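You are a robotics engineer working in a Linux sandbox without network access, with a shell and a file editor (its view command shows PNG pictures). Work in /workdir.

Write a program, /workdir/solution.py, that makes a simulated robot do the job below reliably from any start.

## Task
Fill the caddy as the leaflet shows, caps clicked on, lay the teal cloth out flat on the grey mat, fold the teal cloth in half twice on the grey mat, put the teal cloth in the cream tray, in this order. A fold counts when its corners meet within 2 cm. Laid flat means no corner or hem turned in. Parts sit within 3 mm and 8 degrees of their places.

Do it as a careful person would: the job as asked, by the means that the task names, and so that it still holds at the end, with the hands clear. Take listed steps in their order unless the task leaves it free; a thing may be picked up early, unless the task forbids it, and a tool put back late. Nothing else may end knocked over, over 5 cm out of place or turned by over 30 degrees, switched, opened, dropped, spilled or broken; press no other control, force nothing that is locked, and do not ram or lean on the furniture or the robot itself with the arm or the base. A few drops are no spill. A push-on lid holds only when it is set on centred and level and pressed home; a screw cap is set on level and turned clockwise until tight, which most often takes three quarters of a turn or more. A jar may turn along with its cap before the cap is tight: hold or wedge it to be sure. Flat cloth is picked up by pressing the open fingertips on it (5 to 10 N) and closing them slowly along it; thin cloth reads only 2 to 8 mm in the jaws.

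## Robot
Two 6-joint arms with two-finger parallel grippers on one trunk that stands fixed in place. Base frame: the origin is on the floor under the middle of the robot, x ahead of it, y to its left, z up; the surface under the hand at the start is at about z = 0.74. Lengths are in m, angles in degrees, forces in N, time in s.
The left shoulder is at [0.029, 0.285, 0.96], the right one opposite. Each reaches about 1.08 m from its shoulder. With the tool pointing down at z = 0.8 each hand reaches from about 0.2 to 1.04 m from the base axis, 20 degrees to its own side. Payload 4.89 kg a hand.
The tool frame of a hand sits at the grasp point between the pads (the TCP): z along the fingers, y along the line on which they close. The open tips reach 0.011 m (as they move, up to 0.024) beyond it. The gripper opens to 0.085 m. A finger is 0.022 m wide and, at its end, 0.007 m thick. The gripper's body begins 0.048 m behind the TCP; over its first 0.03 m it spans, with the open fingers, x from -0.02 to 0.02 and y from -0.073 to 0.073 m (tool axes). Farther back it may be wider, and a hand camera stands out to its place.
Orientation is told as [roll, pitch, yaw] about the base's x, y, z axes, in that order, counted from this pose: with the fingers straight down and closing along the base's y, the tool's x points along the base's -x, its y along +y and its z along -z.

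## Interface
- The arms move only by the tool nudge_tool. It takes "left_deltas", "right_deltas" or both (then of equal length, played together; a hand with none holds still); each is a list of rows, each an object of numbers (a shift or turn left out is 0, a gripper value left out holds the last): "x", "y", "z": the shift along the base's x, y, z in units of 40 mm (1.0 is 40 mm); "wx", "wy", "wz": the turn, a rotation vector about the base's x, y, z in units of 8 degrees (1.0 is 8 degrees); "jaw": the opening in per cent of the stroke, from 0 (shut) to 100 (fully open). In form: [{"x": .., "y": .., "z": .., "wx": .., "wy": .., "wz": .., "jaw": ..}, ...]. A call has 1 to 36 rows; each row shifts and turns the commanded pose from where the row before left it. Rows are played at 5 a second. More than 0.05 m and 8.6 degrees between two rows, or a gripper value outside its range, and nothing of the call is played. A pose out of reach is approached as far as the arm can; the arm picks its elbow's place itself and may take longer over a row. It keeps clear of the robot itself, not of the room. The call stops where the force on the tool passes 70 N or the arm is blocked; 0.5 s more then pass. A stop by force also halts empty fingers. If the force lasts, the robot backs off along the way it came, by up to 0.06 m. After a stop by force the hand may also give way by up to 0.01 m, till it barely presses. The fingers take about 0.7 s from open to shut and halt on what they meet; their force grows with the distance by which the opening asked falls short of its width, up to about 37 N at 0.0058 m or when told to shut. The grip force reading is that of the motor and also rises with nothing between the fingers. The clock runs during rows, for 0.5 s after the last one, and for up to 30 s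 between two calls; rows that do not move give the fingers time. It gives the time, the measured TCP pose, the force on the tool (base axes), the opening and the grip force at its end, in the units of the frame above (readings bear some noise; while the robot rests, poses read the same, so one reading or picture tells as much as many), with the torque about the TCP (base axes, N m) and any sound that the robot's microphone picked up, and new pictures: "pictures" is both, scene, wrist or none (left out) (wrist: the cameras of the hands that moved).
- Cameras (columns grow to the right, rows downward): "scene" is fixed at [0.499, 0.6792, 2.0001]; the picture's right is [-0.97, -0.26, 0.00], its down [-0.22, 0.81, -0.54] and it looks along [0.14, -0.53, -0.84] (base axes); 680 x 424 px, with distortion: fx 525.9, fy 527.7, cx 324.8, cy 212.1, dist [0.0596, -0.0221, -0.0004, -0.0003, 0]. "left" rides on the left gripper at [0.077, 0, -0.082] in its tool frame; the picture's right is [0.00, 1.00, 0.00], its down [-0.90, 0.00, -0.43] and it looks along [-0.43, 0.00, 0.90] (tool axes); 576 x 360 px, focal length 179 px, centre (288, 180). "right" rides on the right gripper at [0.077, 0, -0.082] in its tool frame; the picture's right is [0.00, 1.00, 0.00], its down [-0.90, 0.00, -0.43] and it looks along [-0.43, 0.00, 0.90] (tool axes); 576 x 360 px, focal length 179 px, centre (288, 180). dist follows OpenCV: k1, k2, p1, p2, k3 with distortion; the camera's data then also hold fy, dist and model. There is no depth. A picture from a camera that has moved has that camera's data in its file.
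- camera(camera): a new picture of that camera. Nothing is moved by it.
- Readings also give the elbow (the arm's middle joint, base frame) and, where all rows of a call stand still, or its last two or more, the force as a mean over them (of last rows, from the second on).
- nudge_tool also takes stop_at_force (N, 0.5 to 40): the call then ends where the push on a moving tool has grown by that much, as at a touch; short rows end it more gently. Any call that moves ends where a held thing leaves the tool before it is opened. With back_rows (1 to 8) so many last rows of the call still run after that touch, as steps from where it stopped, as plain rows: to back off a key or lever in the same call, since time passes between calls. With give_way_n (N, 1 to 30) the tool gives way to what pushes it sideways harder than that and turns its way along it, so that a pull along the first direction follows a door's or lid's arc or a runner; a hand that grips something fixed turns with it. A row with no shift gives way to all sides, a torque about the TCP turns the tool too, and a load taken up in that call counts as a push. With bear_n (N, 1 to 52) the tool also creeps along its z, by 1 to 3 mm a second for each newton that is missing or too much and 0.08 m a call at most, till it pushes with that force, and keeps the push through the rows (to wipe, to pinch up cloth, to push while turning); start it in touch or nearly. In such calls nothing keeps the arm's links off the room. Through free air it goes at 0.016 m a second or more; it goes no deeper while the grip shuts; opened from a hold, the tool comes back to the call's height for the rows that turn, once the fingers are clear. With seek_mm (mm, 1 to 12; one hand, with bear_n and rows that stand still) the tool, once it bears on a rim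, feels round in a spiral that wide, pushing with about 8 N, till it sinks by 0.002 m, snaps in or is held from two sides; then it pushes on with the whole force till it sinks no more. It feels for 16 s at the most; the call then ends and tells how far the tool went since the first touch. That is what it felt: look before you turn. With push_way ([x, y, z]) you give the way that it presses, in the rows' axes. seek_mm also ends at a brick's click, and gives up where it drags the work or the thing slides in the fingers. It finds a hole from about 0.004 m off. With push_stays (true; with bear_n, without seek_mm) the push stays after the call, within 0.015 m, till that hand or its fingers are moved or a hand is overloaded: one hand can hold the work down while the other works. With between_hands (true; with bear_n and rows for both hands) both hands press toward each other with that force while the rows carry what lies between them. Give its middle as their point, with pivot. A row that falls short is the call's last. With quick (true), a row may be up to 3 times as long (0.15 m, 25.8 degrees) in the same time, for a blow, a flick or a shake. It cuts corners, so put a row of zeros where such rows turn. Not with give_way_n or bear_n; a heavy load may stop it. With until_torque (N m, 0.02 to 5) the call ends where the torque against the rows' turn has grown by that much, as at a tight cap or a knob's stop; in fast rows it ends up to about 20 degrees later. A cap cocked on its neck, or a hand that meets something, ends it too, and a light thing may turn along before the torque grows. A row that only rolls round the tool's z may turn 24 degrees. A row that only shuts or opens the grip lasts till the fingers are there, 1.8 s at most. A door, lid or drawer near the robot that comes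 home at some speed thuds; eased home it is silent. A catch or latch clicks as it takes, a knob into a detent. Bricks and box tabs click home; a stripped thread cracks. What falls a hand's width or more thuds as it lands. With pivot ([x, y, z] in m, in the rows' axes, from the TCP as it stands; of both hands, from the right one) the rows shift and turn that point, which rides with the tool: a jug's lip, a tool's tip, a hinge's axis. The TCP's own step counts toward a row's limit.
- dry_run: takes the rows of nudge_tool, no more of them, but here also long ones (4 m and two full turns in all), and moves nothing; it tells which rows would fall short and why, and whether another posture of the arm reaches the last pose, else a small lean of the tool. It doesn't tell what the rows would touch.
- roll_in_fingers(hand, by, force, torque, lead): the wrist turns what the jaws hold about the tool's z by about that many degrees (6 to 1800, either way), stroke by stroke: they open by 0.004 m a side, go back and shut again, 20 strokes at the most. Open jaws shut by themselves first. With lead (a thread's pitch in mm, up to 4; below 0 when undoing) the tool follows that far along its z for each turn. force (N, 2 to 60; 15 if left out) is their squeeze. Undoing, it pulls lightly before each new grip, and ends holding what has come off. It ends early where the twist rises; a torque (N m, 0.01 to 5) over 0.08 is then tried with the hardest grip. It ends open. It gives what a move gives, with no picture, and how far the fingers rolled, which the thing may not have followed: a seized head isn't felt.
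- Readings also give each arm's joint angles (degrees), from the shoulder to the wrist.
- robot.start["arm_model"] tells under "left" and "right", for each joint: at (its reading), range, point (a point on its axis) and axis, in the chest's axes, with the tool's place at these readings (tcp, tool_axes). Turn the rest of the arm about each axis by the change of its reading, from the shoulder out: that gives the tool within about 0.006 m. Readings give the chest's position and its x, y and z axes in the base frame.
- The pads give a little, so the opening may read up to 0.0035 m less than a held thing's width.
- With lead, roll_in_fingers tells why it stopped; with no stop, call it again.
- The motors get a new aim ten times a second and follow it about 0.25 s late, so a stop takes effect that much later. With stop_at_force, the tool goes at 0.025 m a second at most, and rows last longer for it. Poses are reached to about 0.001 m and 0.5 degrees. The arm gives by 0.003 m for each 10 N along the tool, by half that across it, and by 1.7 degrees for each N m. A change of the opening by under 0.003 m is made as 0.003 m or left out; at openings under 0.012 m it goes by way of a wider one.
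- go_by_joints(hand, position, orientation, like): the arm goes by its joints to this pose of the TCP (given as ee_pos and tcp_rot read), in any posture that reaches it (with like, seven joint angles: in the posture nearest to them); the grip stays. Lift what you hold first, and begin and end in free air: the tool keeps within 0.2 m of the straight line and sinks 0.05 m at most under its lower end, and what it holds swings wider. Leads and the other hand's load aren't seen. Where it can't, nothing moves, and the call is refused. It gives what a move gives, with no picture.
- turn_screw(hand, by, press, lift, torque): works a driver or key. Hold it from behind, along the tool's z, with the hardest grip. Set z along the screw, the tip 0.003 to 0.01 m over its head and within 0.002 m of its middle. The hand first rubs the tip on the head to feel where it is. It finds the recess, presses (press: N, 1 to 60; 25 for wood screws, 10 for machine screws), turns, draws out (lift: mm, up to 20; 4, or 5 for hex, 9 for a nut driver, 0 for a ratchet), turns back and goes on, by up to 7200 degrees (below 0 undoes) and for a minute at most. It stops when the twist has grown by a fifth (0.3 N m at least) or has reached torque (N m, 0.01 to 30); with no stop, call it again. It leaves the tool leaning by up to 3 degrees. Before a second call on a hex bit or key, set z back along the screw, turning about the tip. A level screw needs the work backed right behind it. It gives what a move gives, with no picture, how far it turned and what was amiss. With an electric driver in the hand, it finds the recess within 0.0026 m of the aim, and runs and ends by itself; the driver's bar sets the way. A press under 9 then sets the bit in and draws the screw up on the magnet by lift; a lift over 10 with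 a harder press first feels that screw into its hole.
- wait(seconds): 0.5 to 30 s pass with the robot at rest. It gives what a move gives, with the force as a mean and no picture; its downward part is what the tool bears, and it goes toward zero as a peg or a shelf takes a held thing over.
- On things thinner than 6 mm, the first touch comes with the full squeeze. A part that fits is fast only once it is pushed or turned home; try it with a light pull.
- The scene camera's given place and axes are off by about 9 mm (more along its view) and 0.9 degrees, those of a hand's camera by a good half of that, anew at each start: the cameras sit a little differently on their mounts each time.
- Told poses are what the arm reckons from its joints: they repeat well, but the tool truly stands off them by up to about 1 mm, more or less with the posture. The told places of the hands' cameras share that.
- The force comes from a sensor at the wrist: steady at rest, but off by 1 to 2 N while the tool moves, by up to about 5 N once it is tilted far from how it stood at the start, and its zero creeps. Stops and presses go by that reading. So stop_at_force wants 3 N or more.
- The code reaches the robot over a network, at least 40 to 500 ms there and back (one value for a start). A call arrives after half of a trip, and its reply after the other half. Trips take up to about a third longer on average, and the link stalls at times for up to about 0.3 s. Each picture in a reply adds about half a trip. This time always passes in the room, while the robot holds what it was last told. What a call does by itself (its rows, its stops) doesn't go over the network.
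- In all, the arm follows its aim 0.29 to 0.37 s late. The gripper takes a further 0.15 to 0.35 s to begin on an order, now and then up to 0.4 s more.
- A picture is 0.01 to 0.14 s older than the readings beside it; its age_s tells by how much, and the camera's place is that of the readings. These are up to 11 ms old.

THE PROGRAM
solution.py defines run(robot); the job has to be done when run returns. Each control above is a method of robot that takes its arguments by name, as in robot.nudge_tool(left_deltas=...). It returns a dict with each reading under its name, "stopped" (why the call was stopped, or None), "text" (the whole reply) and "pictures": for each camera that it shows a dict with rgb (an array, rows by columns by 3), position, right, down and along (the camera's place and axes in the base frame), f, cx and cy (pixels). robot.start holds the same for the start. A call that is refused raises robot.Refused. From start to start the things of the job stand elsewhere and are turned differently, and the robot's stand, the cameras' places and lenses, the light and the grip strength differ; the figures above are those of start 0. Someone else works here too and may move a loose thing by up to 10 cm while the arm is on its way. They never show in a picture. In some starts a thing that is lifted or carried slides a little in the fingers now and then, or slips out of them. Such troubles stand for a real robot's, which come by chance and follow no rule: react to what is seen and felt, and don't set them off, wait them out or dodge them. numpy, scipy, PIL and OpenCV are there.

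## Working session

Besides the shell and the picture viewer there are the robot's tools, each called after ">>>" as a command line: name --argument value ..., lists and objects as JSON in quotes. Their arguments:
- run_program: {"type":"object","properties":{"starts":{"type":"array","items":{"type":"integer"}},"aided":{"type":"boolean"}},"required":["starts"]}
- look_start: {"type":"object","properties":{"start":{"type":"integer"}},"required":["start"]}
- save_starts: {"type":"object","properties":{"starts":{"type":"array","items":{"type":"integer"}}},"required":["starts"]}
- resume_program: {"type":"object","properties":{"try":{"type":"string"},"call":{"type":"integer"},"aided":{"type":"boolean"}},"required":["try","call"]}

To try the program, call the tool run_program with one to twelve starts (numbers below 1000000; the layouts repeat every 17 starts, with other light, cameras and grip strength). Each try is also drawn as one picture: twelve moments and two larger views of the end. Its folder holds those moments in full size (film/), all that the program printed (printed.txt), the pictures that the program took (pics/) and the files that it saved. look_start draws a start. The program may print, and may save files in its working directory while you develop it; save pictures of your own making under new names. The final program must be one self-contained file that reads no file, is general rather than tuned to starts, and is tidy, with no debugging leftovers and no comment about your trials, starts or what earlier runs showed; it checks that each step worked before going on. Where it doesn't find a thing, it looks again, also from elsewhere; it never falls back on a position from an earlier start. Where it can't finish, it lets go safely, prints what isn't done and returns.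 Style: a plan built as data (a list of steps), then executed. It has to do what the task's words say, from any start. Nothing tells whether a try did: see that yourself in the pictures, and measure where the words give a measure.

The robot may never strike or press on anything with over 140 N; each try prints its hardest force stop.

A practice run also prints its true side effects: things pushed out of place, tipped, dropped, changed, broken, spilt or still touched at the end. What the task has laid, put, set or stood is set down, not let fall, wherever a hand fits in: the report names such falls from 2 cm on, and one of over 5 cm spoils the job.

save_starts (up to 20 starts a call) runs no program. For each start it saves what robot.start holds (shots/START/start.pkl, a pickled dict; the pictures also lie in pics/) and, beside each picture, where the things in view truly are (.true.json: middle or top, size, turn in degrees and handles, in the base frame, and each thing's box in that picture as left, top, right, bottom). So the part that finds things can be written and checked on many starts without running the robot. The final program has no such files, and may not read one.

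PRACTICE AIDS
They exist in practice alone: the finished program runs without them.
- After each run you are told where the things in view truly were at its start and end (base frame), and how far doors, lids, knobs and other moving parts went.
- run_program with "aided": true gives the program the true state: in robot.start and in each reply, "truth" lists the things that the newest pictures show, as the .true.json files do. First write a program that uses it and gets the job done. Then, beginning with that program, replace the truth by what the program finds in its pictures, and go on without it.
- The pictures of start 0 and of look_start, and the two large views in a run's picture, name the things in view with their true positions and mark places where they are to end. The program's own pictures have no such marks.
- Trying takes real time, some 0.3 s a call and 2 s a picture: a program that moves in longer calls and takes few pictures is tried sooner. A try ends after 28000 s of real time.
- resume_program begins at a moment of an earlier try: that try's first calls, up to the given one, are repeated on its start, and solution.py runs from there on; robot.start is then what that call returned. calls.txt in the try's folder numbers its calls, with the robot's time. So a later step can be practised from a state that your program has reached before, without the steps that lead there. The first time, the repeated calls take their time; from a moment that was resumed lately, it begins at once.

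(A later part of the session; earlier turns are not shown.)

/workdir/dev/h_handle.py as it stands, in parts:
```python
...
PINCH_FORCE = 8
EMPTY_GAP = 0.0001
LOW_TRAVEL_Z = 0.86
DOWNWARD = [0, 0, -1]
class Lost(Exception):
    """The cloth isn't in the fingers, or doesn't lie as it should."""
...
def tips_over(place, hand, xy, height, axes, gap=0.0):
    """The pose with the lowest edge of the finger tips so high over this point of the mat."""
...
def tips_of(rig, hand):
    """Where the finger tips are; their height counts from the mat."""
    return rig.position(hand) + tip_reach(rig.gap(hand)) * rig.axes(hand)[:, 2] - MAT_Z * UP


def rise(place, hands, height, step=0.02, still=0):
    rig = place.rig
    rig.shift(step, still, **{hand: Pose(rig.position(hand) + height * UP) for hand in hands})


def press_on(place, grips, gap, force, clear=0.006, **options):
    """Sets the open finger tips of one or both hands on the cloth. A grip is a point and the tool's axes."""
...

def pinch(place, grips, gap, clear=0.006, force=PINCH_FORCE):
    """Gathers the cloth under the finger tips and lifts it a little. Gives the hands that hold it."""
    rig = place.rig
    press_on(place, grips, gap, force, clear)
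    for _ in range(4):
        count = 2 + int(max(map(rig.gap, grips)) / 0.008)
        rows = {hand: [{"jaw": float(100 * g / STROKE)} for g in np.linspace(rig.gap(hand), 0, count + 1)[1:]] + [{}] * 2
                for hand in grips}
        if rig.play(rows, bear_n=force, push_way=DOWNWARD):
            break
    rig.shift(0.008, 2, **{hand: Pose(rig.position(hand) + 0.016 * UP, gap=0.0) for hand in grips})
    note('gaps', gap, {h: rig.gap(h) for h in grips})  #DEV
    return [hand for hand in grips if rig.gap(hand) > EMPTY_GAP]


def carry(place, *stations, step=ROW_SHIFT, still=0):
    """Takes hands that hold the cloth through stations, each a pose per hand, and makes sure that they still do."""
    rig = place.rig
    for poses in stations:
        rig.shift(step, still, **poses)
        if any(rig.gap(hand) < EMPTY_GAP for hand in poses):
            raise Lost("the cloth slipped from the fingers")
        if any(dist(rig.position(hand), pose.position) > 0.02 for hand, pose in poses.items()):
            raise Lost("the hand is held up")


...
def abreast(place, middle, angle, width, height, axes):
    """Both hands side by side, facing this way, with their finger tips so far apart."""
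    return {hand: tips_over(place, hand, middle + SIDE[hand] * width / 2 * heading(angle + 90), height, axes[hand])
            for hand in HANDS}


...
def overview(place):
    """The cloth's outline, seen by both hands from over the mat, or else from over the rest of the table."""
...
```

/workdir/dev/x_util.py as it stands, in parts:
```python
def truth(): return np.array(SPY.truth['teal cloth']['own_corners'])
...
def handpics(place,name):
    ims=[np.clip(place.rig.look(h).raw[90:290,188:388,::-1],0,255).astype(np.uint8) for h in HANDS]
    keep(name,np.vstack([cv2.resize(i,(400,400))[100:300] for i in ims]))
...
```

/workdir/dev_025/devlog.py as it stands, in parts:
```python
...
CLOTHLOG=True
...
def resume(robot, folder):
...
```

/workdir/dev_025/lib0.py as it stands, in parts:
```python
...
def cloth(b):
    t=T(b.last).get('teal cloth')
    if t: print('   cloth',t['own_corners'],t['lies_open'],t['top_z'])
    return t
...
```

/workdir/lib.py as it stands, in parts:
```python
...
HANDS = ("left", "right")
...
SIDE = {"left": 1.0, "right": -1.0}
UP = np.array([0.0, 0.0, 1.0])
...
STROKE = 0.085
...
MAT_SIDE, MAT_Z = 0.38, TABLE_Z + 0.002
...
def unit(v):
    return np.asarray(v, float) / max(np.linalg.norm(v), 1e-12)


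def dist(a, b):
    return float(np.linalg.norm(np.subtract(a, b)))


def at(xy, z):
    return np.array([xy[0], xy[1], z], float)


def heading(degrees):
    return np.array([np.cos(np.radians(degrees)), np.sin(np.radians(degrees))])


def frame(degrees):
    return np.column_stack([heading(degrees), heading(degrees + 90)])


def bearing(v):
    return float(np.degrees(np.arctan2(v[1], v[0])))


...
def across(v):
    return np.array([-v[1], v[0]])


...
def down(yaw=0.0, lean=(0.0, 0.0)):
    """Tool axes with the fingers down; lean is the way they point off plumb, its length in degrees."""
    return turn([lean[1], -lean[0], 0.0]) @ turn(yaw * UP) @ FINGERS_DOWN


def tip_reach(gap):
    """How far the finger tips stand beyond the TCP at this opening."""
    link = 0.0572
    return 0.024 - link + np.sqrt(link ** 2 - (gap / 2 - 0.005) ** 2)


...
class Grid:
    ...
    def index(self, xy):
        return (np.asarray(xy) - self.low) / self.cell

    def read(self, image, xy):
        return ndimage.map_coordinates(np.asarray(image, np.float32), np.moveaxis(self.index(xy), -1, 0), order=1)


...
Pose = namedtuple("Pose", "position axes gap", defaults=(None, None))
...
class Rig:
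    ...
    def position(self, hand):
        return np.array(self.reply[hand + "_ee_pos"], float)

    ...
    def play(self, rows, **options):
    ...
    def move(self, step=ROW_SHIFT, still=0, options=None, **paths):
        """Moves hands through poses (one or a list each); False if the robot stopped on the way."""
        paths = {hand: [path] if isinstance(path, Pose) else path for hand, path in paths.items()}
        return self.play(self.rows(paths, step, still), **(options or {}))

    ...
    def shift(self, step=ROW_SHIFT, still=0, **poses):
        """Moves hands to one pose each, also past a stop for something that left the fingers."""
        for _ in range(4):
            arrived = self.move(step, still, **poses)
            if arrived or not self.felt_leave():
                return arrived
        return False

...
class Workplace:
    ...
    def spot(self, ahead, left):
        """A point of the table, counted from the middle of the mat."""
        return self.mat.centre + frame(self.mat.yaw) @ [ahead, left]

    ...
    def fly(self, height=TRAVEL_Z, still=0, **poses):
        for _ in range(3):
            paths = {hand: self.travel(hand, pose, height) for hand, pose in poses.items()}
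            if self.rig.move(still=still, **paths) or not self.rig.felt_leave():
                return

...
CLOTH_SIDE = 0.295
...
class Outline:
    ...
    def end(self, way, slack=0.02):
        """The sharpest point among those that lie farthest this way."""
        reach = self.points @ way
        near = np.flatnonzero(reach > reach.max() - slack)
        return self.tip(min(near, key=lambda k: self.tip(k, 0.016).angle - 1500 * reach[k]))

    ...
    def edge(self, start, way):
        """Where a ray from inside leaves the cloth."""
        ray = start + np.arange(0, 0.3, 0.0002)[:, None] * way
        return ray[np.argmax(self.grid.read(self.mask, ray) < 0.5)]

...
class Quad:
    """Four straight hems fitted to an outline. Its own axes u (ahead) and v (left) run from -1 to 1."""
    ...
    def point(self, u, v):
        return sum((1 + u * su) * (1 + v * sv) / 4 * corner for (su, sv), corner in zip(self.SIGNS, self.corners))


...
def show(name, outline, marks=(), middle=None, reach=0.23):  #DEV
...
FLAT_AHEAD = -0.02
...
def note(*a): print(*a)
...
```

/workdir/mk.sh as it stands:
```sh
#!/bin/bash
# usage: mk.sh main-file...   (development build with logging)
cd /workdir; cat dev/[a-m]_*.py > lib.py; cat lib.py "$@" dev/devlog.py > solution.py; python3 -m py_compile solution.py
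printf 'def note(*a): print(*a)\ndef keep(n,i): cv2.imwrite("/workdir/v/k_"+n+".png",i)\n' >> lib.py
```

```bash
cd /workdir; cat dev/f_caddy.py dev/j_fold.py dev/x_util.py dev/x_s2.py dev/x_p1.py dev/x_caddy.py dev/devlog.py; cat lg.sh sheet.py calls.py
```

```text
# ---------------------------------------------------------------- filling the caddy

WORKER = "right"
CAMERA_BEHIND = 0.077
JAW_ROOM = 0.016
CAP_OVERLAP = 0.013
TRIES = 5


def survey(place, wanted, wide=False):
    """Looks over the caddy's end of the table and notes where the caddy and the loose parts stand."""
    rounds = [((-0.02, -0.24, 0.97), (-0.02, -0.48, 0.97)), ((-0.12, -0.36, 0.93), (0.04, -0.38, 0.99)),
              ((-0.06, -0.06, 0.99), (-0.06, -0.58, 0.99))]
    grid, views = place.grid(0.002), []
    grid = Grid(grid.low, (grid.xy[-1, -1, 0], place.spot(0, 0.3)[1]), grid.cell)
    for number, spots in enumerate(rounds):
        views += [place.look_from(WORKER, place.hover(WORKER, place.spot(x, y), z)) for x, y, z in spots]
        if wide and number == 0:
            continue
        if place.caddy is None:
            place.caddy = find_caddy(views, grid)
        if place.caddy is None:
            continue
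        allowed = place.table.covers(grid.xy) & ~place.caddy.covers(grid.xy)
        for thing in PARTS:
            if thing not in place.placed:
                xy, quality = find_part(views, grid, thing, allowed)
                note('survey', thing.name, xy, round(quality, 2))  #DEV
                if quality > 0.45:
                    place.standing[thing] = xy
        if wanted is None or wanted in place.standing:
            return
    raise Failed(f"the {wanted.name if place.caddy and wanted else 'caddy'} is not to be seen")


def pitched(yaw, pitch):
    return down(yaw, pitch * heading(yaw))


def look_down_on(place, xy, yaw, z, gap=STROKE):
    """A picture with the camera right over the point, or as near to that as the arm reaches."""
    for offset in (CAMERA_BEHIND, 0.05, 0.02):
        pose = Pose(at(xy + offset * heading(yaw), z), down(yaw), gap)
        if place.rig.reaches(WORKER, pose.position, pose.axes):
            return place.look_from(WORKER, pose, z)
    return place.look_from(WORKER, place.hover(WORKER, xy, z, yaw, gap), z)


def measure_caddy(place):
    for _ in range(3):
        if place.caddy is None:
            survey(place, None)
        view = look_down_on(place, place.caddy.centre - [0.02, 0.0], 0.0, 0.89)
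        place.caddy = fit_caddy(view, place.caddy)
        if place.caddy:
            return view
    raise Failed("the caddy's sockets can't be made out")


def widest_above(thing, height):
    radii = [max(r1, r2) / 1000 for _, top, r1, _, r2 in thing.bands if top / 1000 > height]
    return max(radii, default=None)


def grasp_yaw(place, thing, xy, pitch):
    """The turn of the hand that keeps the fingers and their links farthest from the part's neighbours."""
    half = thing.radius + JAW_ROOM / 2
    boxes = [(thing.grip - 0.004, (0.012, half + 0.014)), (thing.grip + 0.034, (0.02, half + 0.032))]
    others = [(other, spot, 0.0) for other, spot in place.standing.items() if other != thing]
    others += [(other, place.caddy.socket(other.socket), z - TABLE_Z) for other, z in place.placed.items()]

    def room(yaw):
        least = 0.015
        for height, size in boxes:
            behind = np.array([(height - thing.grip) * np.tan(np.radians(pitch)), 0.0])
            circles = [(spot, widest_above(other, height - raised)) for other, spot, raised in others]
            if height < RIM_Z - TABLE_Z:
                circles += [(place.caddy.socket(colour), rim + 0.002) for colour, (_, _, rim) in SOCKETS.items()]
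            for spot, radius in circles:
                if radius:
                    outside = np.abs((spot - xy) @ frame(yaw) + behind) - size
                    least = min(least, np.linalg.norm(np.maximum(outside, 0)) + min(outside.max(), 0) - radius)
        return least - 2e-5 * abs(yaw)

    return max(np.arange(-90, 91, 7.5), key=room)


def pick_up(place, thing, pitch):
    """Takes the part from the table. Gives the TCP's height over the part's foot, or None if it isn't in the hand."""
    rig = place.rig
    if thing not in place.standing:
        survey(place, thing)
    xy = place.standing[thing]
    yaw, gap = grasp_yaw(place, thing, xy, pitch), 2 * thing.radius + JAW_ROOM
    foot, quality = fit_part(look_down_on(place, xy, yaw, 0.885, gap), thing, at(xy, TABLE_Z), 14)
    note('pick', thing.name, yaw, foot, round(quality, 2))  #DEV
    if quality < 0.62:
        del place.standing[thing]
        return None
    place.standing[thing] = foot[:2]

    axes = pitched(yaw, pitch)
    tips = foot + (thing.grip + 0.011 * np.sin(np.radians(pitch))) * UP
    grasp = tips - tip_reach(2 * thing.radius) * axes[:, 2]
    if thing.height > 0.03:
        grasp[:2] -= 0.006 * np.tan(np.radians(pitch)) * heading(yaw) * -1
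    rig.go(WORKER, Pose(at(grasp, 0.885), axes), Pose(grasp + (thing.height - thing.grip + 0.012) * UP), still=1)
    seen, quality = fit_part(rig.look(WORKER), thing, foot, 6)
    note('hover', (seen - foot) * 1000, round(quality, 2))  #DEV
    if quality < 0.5 or dist(seen, foot) > 0.005 or not rig.go(WORKER, Pose(grasp), step=0.01, stop_at_force=6):
        rig.go(WORKER, Pose(at(rig.position(WORKER), 0.885)))
        return None
    rig.go(WORKER, Pose(grasp), still=1)
    rig.set_gap(**{WORKER: 2 * thing.radius - 0.008})
    height = rig.position(WORKER)[2] - TABLE_Z
    offset = axes.T @ (foot - grasp)
    del place.standing[thing]
    if holds(place, thing):
        rig.go(WORKER, Pose(grasp + 0.02 * UP), step=0.01)
        rig.go(WORKER, Pose(at(grasp, 0.865 + height)))
    if holds(place, thing):
        return offset
    rig.set_gap(**{WORKER: gap})
    rig.go(WORKER, Pose(at(grasp, TRAVEL_Z)))
    return None


def holds(place, thing):
    return -0.0055 < place.rig.gap(WORKER) - 2 * thing.radius < 0.003


def pitch_for(place, thing):
    """How far the fingers must point forward for the arm to reach the part's place in the caddy."""
    xy = place.caddy.socket(thing.socket)
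    for pitch in (0, 5, 10, 15, 20):
        if place.rig.reaches(WORKER, at(xy + [0.004, 0], 0.89 + thing.grip), pitched(place.caddy.yaw, pitch)):
            break
    return pitch


def let_go(place, thing):
    rig = place.rig
    rig.set_gap(**{WORKER: 2 * thing.radius + 0.009})
    here = rig.position(WORKER)
    rig.go(WORKER, Pose(here + (thing.height - thing.grip + 0.01) * UP), step=0.015)
    rig.go(WORKER, Pose(at(here, 0.89)))


def set_in_socket(place, thing):
    rig = place.rig
    for _ in range(TRIES):
        pitch = pitch_for(place, thing)
        offset = pick_up(place, thing, pitch)
        if offset is None:
            continue
        axes = pitched(place.caddy.yaw, pitch)

        def over(z):
            return at(place.caddy.socket(thing.socket), z) - axes @ offset

        rig.go(WORKER, Pose(over(0.865), axes), still=1)
        view = rig.look(WORKER)
        caddy = fit_caddy(view, place.caddy)
        note('caddy', caddy, 'inhand', fit_part(view, thing, rig.position(WORKER) + rig.axes(WORKER) @ offset, 6), rig.position(WORKER) + rig.axes(WORKER) @ offset)  #DEV
        rig.go(WORKER, Pose(over(RIM_Z + 0.012)), still=1)
        rig.go(WORKER, Pose(over(RIM_Z + 0.008), axes), still=1)
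        rig.go(WORKER, Pose(over(SOCKET_FLOOR_Z - 0.004)), step=0.003, stop_at_force=4)
        note('seat', (rig.position(WORKER) - over(SOCKET_FLOOR_Z)) * 1000)  #DEV
        let_go(place, thing)
        place.placed[thing] = SOCKET_FLOOR_Z
        view = measure_caddy(place)
        foot, quality = fit_part(view, thing, at(place.caddy.socket(thing.socket), SOCKET_FLOOR_Z), 4)
        note('placed', thing.name, (foot[:2] - place.caddy.socket(thing.socket)) * 1000, round(quality, 2), place.caddy)  #DEV
        return
    raise Failed(f"the {thing.name} can't be put in")


def put_cap_on(place, colour):
    rig, thing, host = place.rig, CAPS[colour], BOTTLES[colour]
    seat = SOCKET_FLOOR_Z + host.height - CAP_OVERLAP
    for _ in range(TRIES):
        pitch = pitch_for(place, host)
        xy = place.caddy.socket(colour)
        neck, quality = fit_part(look_down_on(place, xy, 0.0, 0.885), host, at(xy, SOCKET_FLOOR_Z), 4)
        note('neck', (neck[:2] - xy) * 1000, quality)  #DEV
        offset = pick_up(place, thing, pitch)
        if offset is None:
            continue
        axes = pitched(place.caddy.yaw, pitch)

        def over(z):
            return at(neck, z) - axes @ offset

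        rig.go(WORKER, Pose(over(0.865), axes), still=1)
        view = rig.look(WORKER)
        note('inhand', fit_part(view, thing, rig.position(WORKER) + rig.axes(WORKER) @ offset, 6), rig.position(WORKER) + rig.axes(WORKER) @ offset)  #DEV
        rig.go(WORKER, Pose(over(seat + CAP_OVERLAP + 0.01)), still=1)
        rig.go(WORKER, Pose(over(seat + CAP_OVERLAP + 0.006), axes), still=1)
        rig.go(WORKER, Pose(over(seat - 0.004)), step=0.002, stop_at_force=4)
        note('touch', (rig.position(WORKER) - over(seat)) * 1000)  #DEV
        for force in (10, 18, 28):
            rig.play({WORKER: [{}] * 5}, bear_n=force, push_way=[0, 0, -1])
            note('press', force, (rig.position(WORKER) - over(seat)) * 1000)  #DEV
        rig.go(WORKER, Pose(rig.position(WORKER) + 0.008 * UP), step=0.003)
        let_go(place, thing)
        place.placed[thing] = seat
        view = measure_caddy(place)
        return
    raise Failed(f"the {thing.name} can't be put on")


# ---------------------------------------------------------------- folding the cloth

STAGGER = 0.012
SPLAY = 25
TURN = 60


def facing(angle, splay=0.0, tilt=0.0):
    """Tool axes for two hands that hold a fold between them: cameras outward, fingers closing across the fold."""
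    return {hand: turn(at(heading(angle + 90), 0) * -tilt) @ down(angle - 90 * SIDE[hand],
                                                                  -SIDE[hand] * splay * heading(angle + 90))
            for hand in HANDS}


def fold_along(place, spots, gap, splay, angle, end):
    """Lifts the cloth by the line between two spots, so that it hangs doubled, and lays it down facing this way
    with that line at the given end. The half that was nearer to the robot comes to lie underneath."""
    middle, width = sum(spots.values()) / 2, dist(*spots.values())
    first, way = bearing(spots["left"] - spots["right"]) - 90, heading(angle)
    place.fly(**{hand: tips_over(place, hand, middle + SIDE[hand] * 0.14 * heading(first + 90), 0.15, axes)
                 for hand, axes in facing(first, splay).items()})
    pinch_both(place, {hand: (spots[hand], axes) for hand, axes in facing(first, splay).items()}, gap)
    handpics(place, 'pin')  #DEV
    start = end + 0.16 * way
    carry(place, abreast(place, middle, first, width, 0.175, facing(first, splay)),
          *(abreast(place, middle + share * (start - middle), first + share * (angle - first), width, 0.17,
                    facing(first + share * (angle - first), splay)) for share in (0.5, 1.0)), step=0.02, still=1)
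    carry(place, abreast(place, end + 0.015 * way, angle, width, 0.03, facing(angle, splay, 20 - splay / 2)), step=0.015)
    carry(place, abreast(place, end, angle, width, 0.008 + splay / 6000, facing(angle, splay, 30 - splay / 2)),
          step=0.01, still=1)
    release(place, *HANDS, gap=0.026)


def fold_turn(place):
    """How the first fold is turned, so that the hand that is nearer to the mat has the farther way."""
    return place.mat.yaw + (TURN if place.mat.centre[1] < 0.03 else -TURN)


def fold_once(place):
    quad = Quad(overview(place), place.mat.yaw)
    spots = {hand: quad.point(STAGGER / quad.length, SIDE[hand] * (1 - 0.04 / quad.width)) for hand in HANDS}
    angle = fold_turn(place)
    fold_along(place, spots, 0.04, 0, angle, place.spot(FLAT_AHEAD, 0.0) - 0.078 * heading(angle))
    outline = overview(place)
    quad = Quad(outline, angle)
    note('quad', quad.sides, round(quad.ragged, 4), round(quad.skew, 1), round(quad.yaw), quad.centre - place.mat.centre)  #DEV
    show('fold1', outline, quad.corners, place.spot(-.02, 0))  #DEV
    if abs(quad.length - CLOTH_SIDE / 2) > 0.02 or abs(quad.width - CLOTH_SIDE) > 0.03:
        raise Lost("the first fold is askew")


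def fold_again(place):
    angle = fold_turn(place)
    outline = overview(place)
    quad = Quad(outline, angle)
    out = heading(quad.yaw)
    hems, fold = outline.edge(quad.centre, out), outline.edge(quad.centre, -out)
    spots = [hems - (0.004 + 0.011 * np.cos(np.radians(SPLAY))) * out, fold + 0.018 * out]
    spots = dict(zip(HANDS, spots if angle > place.mat.yaw else spots[::-1]))
    fold_along(place, spots, 0.046, SPLAY, place.mat.yaw, place.spot(-0.1, 0.0))
    outline = overview(place)
    quad = Quad(outline, place.mat.yaw)
    note('quad', quad.sides, round(quad.ragged, 4), round(quad.skew, 1), round(quad.yaw), quad.centre - place.mat.centre)  #DEV
    show('fold2', outline, quad.corners, place.spot(-.02, 0))  #DEV


def truth(): return np.array(SPY.truth['teal cloth']['own_corners'])
def held(place):
    if 'teal cloth' not in SPY.truth: return None
    c=truth()-MAT_Z*UP; out={}
    for h in HANDS:
        if place.rig.gap(h)<.01:
            d=np.linalg.norm(c-tips_of(place.rig,h),axis=1); out[h[0]]=(int(d.argmin()),int(d.min()*1000))
    return out
def handpics(place,name):
    ims=[np.clip(place.rig.look(h).raw[90:290,188:388,::-1],0,255).astype(np.uint8) for h in HANDS]
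    keep(name,np.vstack([cv2.resize(i,(400,400))[100:300] for i in ims]))
def scenepic(place,name,z=.8,xy=None):
    v=place.rig.look('scene'); u,w=v.project(at(place.spot(0,0) if xy is None else xy,z)).astype(int)
    keep(name,cv2.resize(np.clip(v.raw[max(w-100,0):w+100,max(u-100,0):u+100,::-1],0,255).astype(np.uint8),(400,400),interpolation=cv2.INTER_CUBIC))
def crop(place,h,name,label=''):
    im=cv2.resize(np.clip(place.rig.look(h).raw[100:280,198:378,::-1],0,255).astype(np.uint8),(400,400),interpolation=cv2.INTER_CUBIC)
    cv2.putText(im,label,(2,394),0,.7,(255,255,0),2); keep(name,im)
def status(place,name):
    o=overview(place); show(name,o,[],place.spot(-.02,0)); return o
def plough(place,h,edge,out,gap,lean0,lean1,fixed,force=8,outside=.004,about=0,tilt=0):
    """outer finger's pad starts `outside` beyond the edge; fixed=1: inner finger stays, 0: symmetric"""
    rig=place.rig; yaw=closing_along(out,about)
    def pose(g,lean):
        ax=turn(at(out,0)*tilt)@down(yaw,-lean*out); s=np.sign(ax[:2,1]@out)
        pad=edge+(outside-(gap-g)*(1+fixed)/2)*out
        tip=at(pad,MAT_Z)+.007*np.sin(np.radians(lean))*UP+.011*abs(ax[2,0])*UP
        return Pose(tip-s*ax[:,1]*g/2-tip_reach(g)*ax[:,2],ax,g)
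    p=pose(gap,lean0)
    place.fly(LOW_TRAVEL_Z,**{h:p._replace(position=p.position+.035*UP)})
    rig.shift(.015,1,**{h:p._replace(position=p.position+.006*UP)})
    rig.play({h:[{}]*5},bear_n=force,push_way=DOWNWARD)
    dz=rig.position(h)[2]-p.position[2]; note('press',round(dz*1000,1),rig.force(h),rig.reply[h+'_moment'])
    path=[pose(g,l) for g,l in zip(np.linspace(gap,0,11)[1:],np.linspace(lean0,lean1,11)[1:])]
    path=[q._replace(position=at(q.position,rig.position(h)[2]+q.position[2]-p.position[2])) for q in path]
    rig.go(h,*path,still=2,bear_n=force,push_way=DOWNWARD)
    rig.shift(.008,2,**{h:Pose(rig.position(h)+.016*UP,gap=0.0)})
    return rig.gap(h)
def run(robot):
    global CLOTHLOG
    CLOTHLOG=False
    place=Workplace(robot); rig=place.rig
    get_bearings(place)
    lay_flat(place)
    fold_once(place)
    fold_again(place)
def run(robot):
    global CLOTHLOG; CLOTHLOG=False
    place=resume(robot,'026_start0'); rig=place.rig
    o=overview(place); q=Quad(o,60); out=heading(q.yaw); h='left'
    place.fly(right=aside(place,'right'))
    for v,l0,l1,fixed in ((-.8,5,16,1),(.8,10,16,1),(-.27,5,16,0),(.27,16,16,1)):
        o=look_at_cloth(place,h,q.centre)
        g=plough(place,h,o.edge(q.point(0,v),out),out,.044,l0,l1,fixed)
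        rise(place,[h],.015,still=1); crop(place,h,'pin',f'{l0} {l1} {fixed} {g}'); note(truth())
        rise(place,[h],-.025); rig.set_gap(left=.03); rise(place,[h],.05)
    status(place,'end')
def run(robot):
    global CLOTHLOG; CLOTHLOG=False
    place=Workplace(robot)
    get_bearings(place)
    survey(place,None)
    measure_caddy(place)
    for t in BOTTLES.values(): set_in_socket(place,t)
    for c in CAPS: put_cap_on(place,c)
    for t in TOOLS: set_in_socket(place,t)

import pickle as _pickle, time as _time, traceback as _tb, builtins as _bi, sys as _sys
class _Spy:
    def __init__(s, robot):
        s._r=robot; s.start=robot.start; s.Refused=robot.Refused; s.n=0; s.f=open('log.pkl','wb'); s.t=open('log.txt','w'); s.truth={}
        s._put(('start',{},robot.start))
    def _put(s,e):
        name,k,r=e; r=dict(r)
        for t in r.get('truth',[]): s.truth[t['name']+('_top' if 'top' in t else '')]=t
        if r.get('pictures'):
            r['pictures']={c:{**{a:b for a,b in p.items() if a!='rgb'},'png':cv2.imencode('.png',np.asarray(p['rgb']))[1]} for c,p in r['pictures'].items()}
        _pickle.dump((name,k,r),s.f); s.f.flush()
    def note(s,*a):
        with np.printoptions(precision=4,suppress=True): _bi.print('#',s.n,*a,file=s.t,flush=True)
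    def __getattr__(s,name):
        fn=getattr(s._r,name)
        def call(**k):
            r=fn(**k); s.n+=1; s._put((name,k,r))
            who=_sys._getframe(1); names=[]
            while who and len(names)<7: names.append(who.f_code.co_name); who=who.f_back
            names=[n for n in names if n not in('play','move','go','look','run','_run','<module>','<listcomp>','<genexpr>')][:2]
            line=f"{s.n} {r.get('time','')} {name[:5]} {'<'.join(names)} {k.get('camera','')}"
            for h in('left','right'):
                if h+'_deltas' in k or (name=='wait'): line+=f" {h[0].upper()} {r[h+'_ee_pos']} {r[h+'_tcp_rot']} F{r.get(h+'_mean force',r[h+'_contact_force'])} g{r[h+'_finger_gap']} {r[h+'_grasp_force']}"
            known=('time','left_','right_','chest','left joints','right joints','taken')
            line+=' '+' | '.join(l.replace('the force on the tool changed by as much as was asked; the commanded pose now lies on the row','TOUCH@').split('@')[0][:150] for l in r['text'].split('\n') if not l.startswith(known+('stops so far','hardest')))
            c=[t for t in r.get('truth',[]) if t['name']=='teal cloth']
            if c and CLOTHLOG: line+=f"\n      cloth {c[0]['own_corners']} {c[0]['lies_open']} {c[0]['top_z']}"
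            _bi.print(line,file=s.t,flush=True)
            return r
        return call
CLOTHLOG=True
SPY=None
def note(*a):
    if SPY: SPY.note(*a)
    else: _bi.print(*a)
def keep(name,img):
    if SPY: cv2.imwrite(f'{SPY.n:04d}_{name}.png',img)
_run=run
def run(robot):
    global SPY
    SPY=_Spy(robot); t=_time.time()
    try: _run(SPY)
    except Exception: note(_tb.format_exc()); _bi.print('CRASH',_tb.format_exc()[-400:])
    _bi.print('real',round(_time.time()-t))
def resume(robot, folder):
    import os
    L=[]
    with open('/workdir/runs/'+folder+'/log.pkl','rb') as f:
        while len(L)<60:
            try: e=_pickle.load(f)
            except Exception: break
            for p in (e[2].get('pictures') or {}).values():
                if 'png' in p: p['rgb']=cv2.imdecode(p.pop('png'),1)
            L.append(e)
    class Fake:
        start=L[0][2]; n=0
        def __getattr__(s,name):
            def call(**k):
                s.n+=1; return L[s.n][2]
            return call
    place=Workplace(Fake()); get_bearings(place)
    place.rig.robot=robot; place.rig.reply=robot.wait(seconds=0.5)
    return place
def cloth_truth(place,name='scene'):
    place.rig.look(name); t=SPY.truth['teal cloth']; return np.array(t['own_corners'])
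#!/bin/bash
# lg.sh dir pattern width
grep -E "$2" $1/log.txt | sed 's/<_run_code//g;s/_run_code//;s/<_run_module_as_main//;s/np.float64//g;s/ nudge / /' | cut -c1-${3:-200}
import sys,glob,logs
import cv2,numpy as np
# sheet.py RUN pattern cols size [starts] : one row (or more) per start
n=int(sys.argv[1]); pat=sys.argv[2]; cols=int(sys.argv[3]); sz=int(sys.argv[4]); only=sys.argv[5:]
ims=[]; flow=pat.endswith('+'); pat=pat.rstrip('+')
for d in logs.runs(n):
    s=d.split('start')[-1]
    if only and s not in only: continue
    fs=sorted(f for p in pat.split(',') for f in glob.glob(d+'/[0-9][0-9][0-9][0-9]_'+p+'.png'))
    for f in fs:
        im=cv2.imread(f); k=sz/max(im.shape[:2]); im=cv2.resize(im,None,fx=k,fy=k,interpolation=cv2.INTER_AREA); t=np.zeros((sz,sz,3),np.uint8); t[:im.shape[0],:im.shape[1]]=im[:sz,:sz]
        cv2.putText(t,s+' '+f.split('/')[-1][:-4].lstrip('0'),(2,11),0,.4,(0,255,255)); ims.append(t)
    while len(ims)%cols and not flow: ims.append(np.zeros((sz,sz,3),np.uint8))
while len(ims)%cols: ims.append(np.zeros((sz,sz,3),np.uint8))
cv2.imwrite('v/a.png',np.vstack([np.hstack(ims[i:i+cols]) for i in range(0,len(ims),cols)]))
import pickle,sys
def load(d):
    f=open(d+'/log.pkl','rb'); L=[]
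    while True:
        try: L.append(pickle.load(f))
        except Exception: break
    return L
if __name__=='__main__':
    L=load('runs/'+sys.argv[1])
    for i in range(int(sys.argv[2]),int(sys.argv[3])+1):
        n,k,r=L[i]; s=f"{i} {r.get('time','')} {n[:5]} "
        for h in ('left','right'):
            if h+'_deltas' in k: s+=f"{h[0]}{len(k[h+'_deltas'])} {r[h+'_ee_pos']} {[round(a) for a in r[h+'_tcp_rot']]} F{r[h+'_contact_force']} m{r.get(h+'_mean force',[0,0,''])[2]} g{r[h+'_finger_gap']} {r[h+'_grasp_force']} "
        t=[x for x in r.get('truth',[]) if x['name']=='teal cloth']
        print(s,(r.get('stopped') or '')[:60],'REACH' if 'out of reach' in r['text'] else '',t[0]['own_corners'] if t else '')
```

View /workdir/start0/pics/000_scene.png

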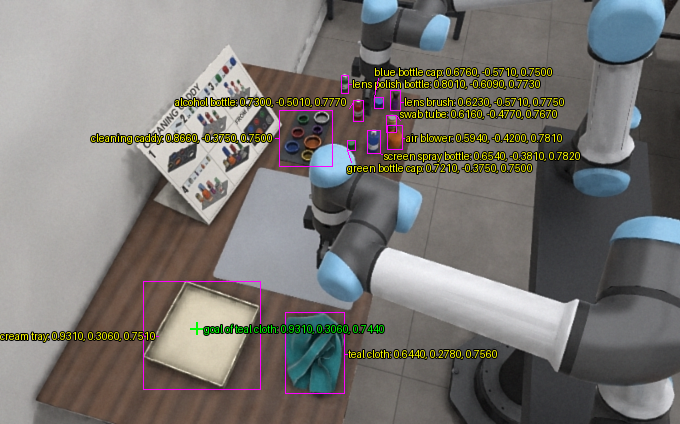

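```bash
cd /workdir; cp -r dev dev_028; python3 - <<'E'
import re
p='dev/h_handle.py'; s=open(p).read()
old=s[s.index('def pinch(place'):s.index('def carry(place')]
new='''def narrowing(gap):
    """Openings by which to close slowly. The last step is long, since the jaws pass over short ones near the end."""
    return [*np.linspace(gap, 0.013, 2 + int(max(gap - 0.02, 0) / 0.006))[1:], 0.0]


def lift_grip(place, hands):
    """Lifts shut fingers off the mat. Gives the hands that hold cloth."""
    rig = place.rig
    rig.shift(0.008, 2, **{hand: Pose(rig.position(hand) + 0.016 * UP, gap=0.0) for hand in hands})
    note('gaps', {h: (rig.gap(h), rig.reply[h + '_grasp_force']) for h in hands})  #DEV
    return [hand for hand in hands if rig.gap(hand) > EMPTY_GAP]


def pinch(place, grips, gap, clear=0.006, force=PINCH_FORCE):
    """Gathers the cloth under the finger tips and lifts it a little. Gives the hands that hold it."""
    rig = place.rig
    press_on(place, grips, gap, force, clear)
    for _ in range(4):
        rows = [{"jaw": float(100 * g / STROKE)} for g in narrowing(max(0.013, *map(rig.gap, grips)))] + [{}] * 2
        if rig.play({hand: rows for hand in grips}, bear_n=force, push_way=DOWNWARD):
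            break
    return lift_grip(place, grips)


def scoop(place, edges, axes, travel, force=PINCH_FORCE):
    """Takes all layers at edges of the cloth, each a point and the way out: the outer finger slides in along the mat
    and pushes them up against the inner one, which stays where it is. Gives the hands that hold cloth."""
    rig, gap = place.rig, travel + 0.004

    def pose(hand, opening):
        (xy, out), tool = edges[hand], axes[hand]
        closing = tool[:, 1] * np.sign(tool[:2, 1] @ out)
        pad = at(xy + (opening - travel) * out, MAT_Z + 0.007 * abs(tool[2, 1]) + 0.011 * abs(tool[2, 0]))
        return Pose(pad - closing * opening / 2 - tip_reach(opening) * tool[:, 2], tool, opening)

    def raised(hand, opening, height):
        return pose(hand, opening)._replace(position=pose(hand, opening).position + height * UP)

    place.fly(LOW_TRAVEL_Z, **{hand: raised(hand, gap, 0.035) for hand in edges})
    rig.shift(0.015, 2, **{hand: raised(hand, gap, 0.006) for hand in edges})
    if any(dist(rig.position(hand), raised(hand, gap, 0.006).position) > 0.006 for hand in edges):
        raise Lost("the hand doesn't get to the cloth")
    rig.play({hand: [{}] * 5 for hand in edges}, bear_n=force, push_way=DOWNWARD)
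    heights = {hand: rig.position(hand)[2] - pose(hand, gap).position[2] for hand in edges}
    note('press', heights)  #DEV
    openings = np.repeat(narrowing(gap), 1)
    rig.move(still=3, options=dict(bear_n=force, push_way=DOWNWARD),
             **{hand: [raised(hand, opening, heights[hand]) for opening in openings] for hand in edges})
    return lift_grip(place, edges)


'''
s=s.replace(old,new); open(p,'w').write(s)
E
cat > dev/j_fold.py <<'E'
# ---------------------------------------------------------------- folding the cloth

TURN = 60
Fold = namedtuple("Fold", "travel splay lead")
FIRST_FOLD, SECOND_FOLD = Fold(0.028, 14, 0.011), Fold(0.028, 22, 0.011)


def facing(angle, splay):
    """Tool axes for two hands side by side that close along the line between them and lean apart."""
    return {hand: down(angle, -SIDE[hand] * splay * heading(angle + 90)) for hand in HANDS}


def fold_along(place, outline, quad, fold, angle, end):
    """Lifts the cloth by the middles of its left and right edges, so that it hangs doubled, and lays it down facing
    this way with the fold at the given end. The half that was nearer to the robot comes to lie underneath."""
    rig = place.rig
    line = {hand: quad.point(2 * fold.lead / quad.length, SIDE[hand]) for hand in HANDS}
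    left, way = unit(line["left"] - line["right"]), heading(angle)
    edges = {hand: (outline.edge(line[hand] - SIDE[hand] * 0.03 * left, SIDE[hand] * left), SIDE[hand] * left)
             for hand in HANDS}
    middle, first = (edges["left"][0] + edges["right"][0]) / 2, bearing(left) - 90
    place.fly(**{hand: tips_over(place, hand, middle + SIDE[hand] * 0.14 * left, 0.12, axes)
                 for hand, axes in facing(first, fold.splay).items()})
    if len(scoop(place, edges, facing(first, fold.splay), fold.travel)) < 2:
        raise Lost("the cloth's edge can't be taken")
    handpics(place, 'pin'); note(truth())  #DEV
    width, start = dist(*(tips_of(rig, hand)[:2] for hand in HANDS)), end + 0.18 * way

    def station(xy, yaw, height):
        return abreast(place, xy, yaw, width, height, facing(yaw, fold.splay))

    carry(place, station(middle, first, 0.175), *(station(middle + share * (start - middle), first + share * (angle - first), 0.17)
                                                 for share in (0.5, 1.0)), step=0.02, still=1)
    handpics(place, 'hang'); note(truth())  #DEV
    carry(place, station(end + 0.04 * way, angle, 0.035), step=0.015)
    carry(place, station(end, angle, 0.012), step=0.01, still=1)
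    handpics(place, 'lay'); note(truth())  #DEV
    rig.shift(0.02, 3, **{hand: Pose(rig.position(hand) + SIDE[hand] * 0.012 * at(across(way), 0), gap=0.024) for hand in HANDS})
    rise(place, HANDS, 0.05)


def fold_turn(place):
    """How the first fold is turned, so that the hand that is nearer to the mat has the farther way."""
    return place.mat.yaw + (TURN if place.mat.centre[1] < 0.03 else -TURN)


def fold_once(place):
    outline = overview(place)
    angle = fold_turn(place)
    fold_along(place, outline, Quad(outline, place.mat.yaw), FIRST_FOLD, angle, place.spot(FLAT_AHEAD, 0.0) - 0.068 * heading(angle))
    outline = overview(place)
    quad = Quad(outline, angle)
    note('quad', quad.sides, round(quad.ragged, 4), round(quad.skew, 1), round(quad.yaw), quad.centre - place.mat.centre)  #DEV
    show('fold1', outline, quad.corners, place.spot(-.02, 0)); errors(angle)  #DEV
    if abs(quad.length - CLOTH_SIDE / 2) > 0.02 or abs(quad.width - CLOTH_SIDE) > 0.03:
        raise Lost("the first fold is askew")


def fold_again(place):
    angle = fold_turn(place)
    outline = overview(place)
    quad = Quad(outline, angle - 90 * np.sign(angle - place.mat.yaw))
    fold_along(place, outline, quad, SECOND_FOLD, place.mat.yaw, place.spot(-0.1, 0.0))
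    outline = overview(place)
    quad = Quad(outline, place.mat.yaw)
    note('quad', quad.sides, round(quad.ragged, 4), round(quad.skew, 1), round(quad.yaw), quad.centre - place.mat.centre)  #DEV
    show('fold2', outline, quad.corners, place.spot(-.02, 0)); errors(place.mat.yaw)  #DEV


E
cat >> dev/x_util.py <<'E'
def errors(angle):
    c=truth(); loc=(c[:,:2]-c[:,:2].mean(0))@frame(angle)
    note('ERR',[(int(round(1000*a)),int(round(1000*b)),round(1000*(z-MAT_Z),1)) for (a,b),z in zip(loc,c[:,2])])
E
cat > dev/x_f4.py <<'E'
def run(robot):
    global CLOTHLOG; CLOTHLOG=False
    place=resume(robot,'026_start0'); rig=place.rig
    fold_once(place)
    fold_again(place)
E
./mk.sh dev/x_util.py dev/x_f4.py; python3 calls.py 026_start0 112 116
```

```text
112 212.3 nudge l2 [0.65, 0.072, 0.8003] [0, 0, -44] F[0.0, 0.2, -0.7] m g0.0499 0.1 r2 [0.867, -0.14, 0.8001] [0, 0, -44] F[-0.3, -0.1, -0.2] m g0.0505 0.0    [[0.908, 0.111, 0.747], [0.908, -0.179, 0.745], [0.611, -0.181, 0.743], [0.612, 0.11, 0.743]]
113 215.4 nudge l12 [0.7215, 0.0744, 1.0002] [0, 0, 0] F[0.4, -0.7, -0.7] m-0.47 g0.0853 0.0 r12 [0.7218, -0.1452, 1.0001] [0, 0, 0] F[0.0, -0.2, -0.2] m0.07 g0.0853 0.1    [[0.908, 0.111, 0.747], [0.908, -0.179, 0.745], [0.611, -0.181, 0.743], [0.612, 0.11, 0.743]]
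114  camer    [[0.908, 0.111, 0.747], [0.908, -0.179, 0.745], [0.611, -0.181, 0.743], [0.612, 0.11, 0.743]]
115  camer    [[0.908, 0.111, 0.747], [0.908, -0.179, 0.745], [0.611, -0.181, 0.743], [0.612, 0.11, 0.743]]
116 217.1 nudge l3 [0.7215, 0.0745, 1.0002] [0, 0, 0] F[0.4, -0.5, -0.7] m-0.82 g0.0853 0.0 r3 [0.7218, -0.1452, 1.0] [0, 0, 0] F[0.2, 0.0, -0.1] m-0.17 g0.0853 0.0    [[0.908, 0.111, 0.747], [0.908, -0.179, 0.745], [0.611, -0.181, 0.743], [0.612, 0.11, 0.743]]
```

>>> resume_program --try "026_start0" --call 115 --aided true

```text
start 0: the program ran to its end; ended at 229 s after 10 calls; force stops 0; side effects: none; picture: runs/029_start0/film.png
truly, at the start (base frame, m): screen spray bottle middle [0.654, -0.381, 0.782], turned 124.0 degrees; alcohol bottle middle [0.73, -0.501, 0.777], turned -164.0 degrees; lens polish bottle middle [0.801, -0.609, 0.773], turned 133.0 degrees; swab tube middle [0.616, -0.477, 0.767], turned 176.0 degrees; air blower middle [0.594, -0.42, 0.781], turned 178.0 degrees; lens brush middle [0.623, -0.571, 0.775], turned 166.0 degrees; cleaning putty pot middle [0.713, -0.299, 0.761], turned -2.0 degrees; blue bottle cap middle [0.676, -0.571, 0.75], turned -111.0 degrees; red bottle cap middle [0.653, -0.274, 0.75], turned -124.0 degrees; green bottle cap middle [0.721, -0.375, 0.75], turned 146.0 degrees; teal cloth middle [0.644, 0.278, 0.756], its own corners [[0.587, 0.367, 0.769], [0.637, 0.315, 0.741], [0.737, 0.243, 0.741], [0.649, 0.371, 0.741]], 27% lying open; grey mat top [0.783, -0.035, 0.742], turned -90.0 degrees; cream tray top [0.931, 0.306, 0.744], turned -95.0 degrees; cleaning caddy middle [0.866, -0.375, 0.75], turned -90.0 degrees; cream tray middle [0.931, 0.306, 0.751],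 turned -95.0 degrees
truly, at the end (base frame, m): screen spray bottle middle [0.654, -0.381, 0.782], turned 124.0 degrees; lens polish bottle middle [0.801, -0.609, 0.773], turned 133.0 degrees; swab tube middle [0.616, -0.477, 0.767], turned 176.0 degrees; air blower middle [0.594, -0.42, 0.781], turned 178.0 degrees; lens brush middle [0.623, -0.571, 0.775], turned 166.0 degrees; cleaning putty pot middle [0.713, -0.299, 0.761], turned -2.0 degrees; blue bottle cap middle [0.676, -0.571, 0.75], turned -111.0 degrees; red bottle cap middle [0.653, -0.274, 0.75], turned -124.0 degrees; green bottle cap middle [0.721, -0.375, 0.75], turned 146.0 degrees; teal cloth middle [0.76, -0.035, 0.745], its own corners [[0.899, 0.112, 0.746], [0.898, -0.18, 0.746], [0.617, -0.182, 0.743], [0.618, 0.113, 0.743]], 93% lying open; grey mat top [0.783, -0.035, 0.742], turned -90.0 degrees; cream tray top [0.931, 0.306, 0.744], turned -95.0 degrees; cleaning caddy middle [0.866, -0.375, 0.75], turned -90.0 degrees; cream tray middle [0.931, 0.306, 0.751], turned -95.0 degrees; leaflet middle [1.093, -0.217, 0.873], turned -102.0 degrees
CRASH (place, outline, Quad(outline, place.mat.yaw), FIRST_FOLD, angle, place.spot(FLAT_AHEAD, 0.0) - 0.068 * heading(angle))
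    ~~~~~~~~~~^^^^^^^^^^^^^^^^^^^^^^^^^^^^^^^^^^^^^^^^^^^^^^^^^^^^^^^^^^^^^^^^^^^^^^^^^^^^^^^^^^^^^^^^^^^^^^^^^^^^^^^^^^^^^^^^^^^^^^^
  File "solution.py", line 1549, in fold_along
    raise Lost("the cloth's edge can't be taken")
<run_path>.Lost: the cloth's edge can't be taken

real 17
```

```bash
cd /workdir; cut -c1-260 runs/029_start0/log.txt | head -30; ls runs/029_start0 runs/029_start0/film
```

```text
# 0 Square(centre=array([ 0.7817, -0.035 ]), yaw=np.float64(0.061532123655767317)) (array([-0.2305, -0.6102]), array([0.4601, 0.5801])) [array([-0.0048, -0.003 ,  0.0017,  0.3183, -0.0825,  0.343 ]), array([-0.0055, -0.0014, -0.0018, -0.0744,  0.2645,  0.5337]
1 217.5 wait resume<_run_code  L [0.7216, 0.0745, 1.0001] [0.0, -0.1, -0.3] F[0.41, -0.66, -0.83] g0.0853 0.0 R [0.7218, -0.1451, 0.9999] [-0.2, 0.1, 0.2] F[0.2, -0.1, -0.18] g0.0853 0.0 
2 218.8 nudge fly<overview  L [0.7216, 0.0745, 1.0001] [0.0, -0.1, -0.3] F[0.4, -0.65, -0.85] g0.0853 0.0 R [0.7218, -0.1451, 0.9999] [-0.2, 0.1, 0.2] F[0.23, -0.06, -0.18] g0.0853 0.0 
3  camer overview<fold_once left 
4  camer overview<fold_once right 
5 220.8 nudge fly<fold_along  L [0.7705, 0.1099, 0.8849] [-14.2, 0.5, 0.1] F[1.1, -0.1, 0.5] g0.0853 0.0 R [0.7712, -0.1819, 0.8852] [14.3, 0.1, -0.1] F[0.3, -0.5, 0.5] g0.0853 0.0 
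6 222.7 nudge fly<scoop  L [0.7708, 0.1047, 0.8049] [-13.8, -0.4, 0.1] F[1.1, 0.1, 0.1] g0.0319 0.1 R [0.7701, -0.1763, 0.8047] [13.9, -0.3, -0.1] F[-0.2, -0.4, 0.5] g0.0316 0.0 
7 224.2 nudge shift<scoop  L [0.7712, 0.1037, 0.7755] [-14.0, 0.1, 0.1] F[1.24, -0.1, -0.23] g0.0319 0.0 R [0.7705, -0.1762, 0.7761] [13.9, -0.3, -0.1] F[0.03, -0.27, 0.56] g0.0316 0.0 
8 225.9 nudge scoop<fold_along  L [0.7711, 0.1037, 0.7696] [-13.7, 0.1, 0.1] F[-0.61, 1.11, 5.32] g0.0319 0.1 R [0.7706, -0.1774, 0.7684] [13.9, 0.2, -0.1] F[-1.03, -1.35, 5.13] g0.0319 1.0 
# 8 press {'left': np.float64(-0.00021535860440502486), 'right': np.float64(-0.0014153586044050037)}
9 228.0 nudge scoop<fold_along  L [0.7707, 0.088, 0.7668] [-14.4, -0.2, 0.1] F[0.51, 4.78, 6.98] g0.0 26.3 R [0.7709, -0.1598, 0.7658] [14.3, -0.1, -0.2] F[-0.94, -4.89, 7.4] g0.0 29.6 
10 229.5 nudge shift<lift_grip  L [0.77, 0.0876, 0.7787] [-14.5, -0.1, 0.1] F[1.08, -0.22, -0.2] g0.0 26.7 R [0.7708, -0.1591, 0.7791] [14.3, 0.0, -0.2] F[-0.02, -0.34, 0.26] g0.0 29.4 
# 10 gaps {'left': (0.0, 26.7), 'right': (0.0, 29.4)}
# 10 Traceback (most recent call last):
  File "solution.py", line 1681, in run
    try: _run(SPY)
         ~~~~^^^^^
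  File "solution.py", line 1637, in run
    fold_once(place)
    ~~~~~~~~~^^^^^^^
  File "solution.py", line 1574, in fold_once
    fold_along(place, outline, Quad(outline, place.mat.yaw), FIRST_FOLD, angle, place.spot(FLAT_AHEAD, 0.0) - 0.068 * heading(angle))
    ~~~~~~~~~~^^^^^^^^^^^^^^^^^^^^^^^^^^^^^^^^^^^^^^^^^^^^^^^^^^^^^^^^^^^^^^^^^^^^^^^^^^^^^^^^^^^^^^^^^^^^^^^^^^^^^^^^^^^^^^^^^^^^^^^
  File "solution.py", line 1549, in fold_along
    raise Lost("the cloth's edge can't be taken")
<run_path>.Lost: the cloth's edge can't be taken

runs/029_start0:
calls.txt
film
film.png
log.pkl
log.txt
pics
printed.txt
solution.py

runs/029_start0/film:
00_0s.png
01_12s.png
02_37s.png
03_51s.png
04_77s.png
05_90s.png
06_112s.png
07_125s.png
08_156s.png
09_174s.png
10_207s.png
11_229s.png
```

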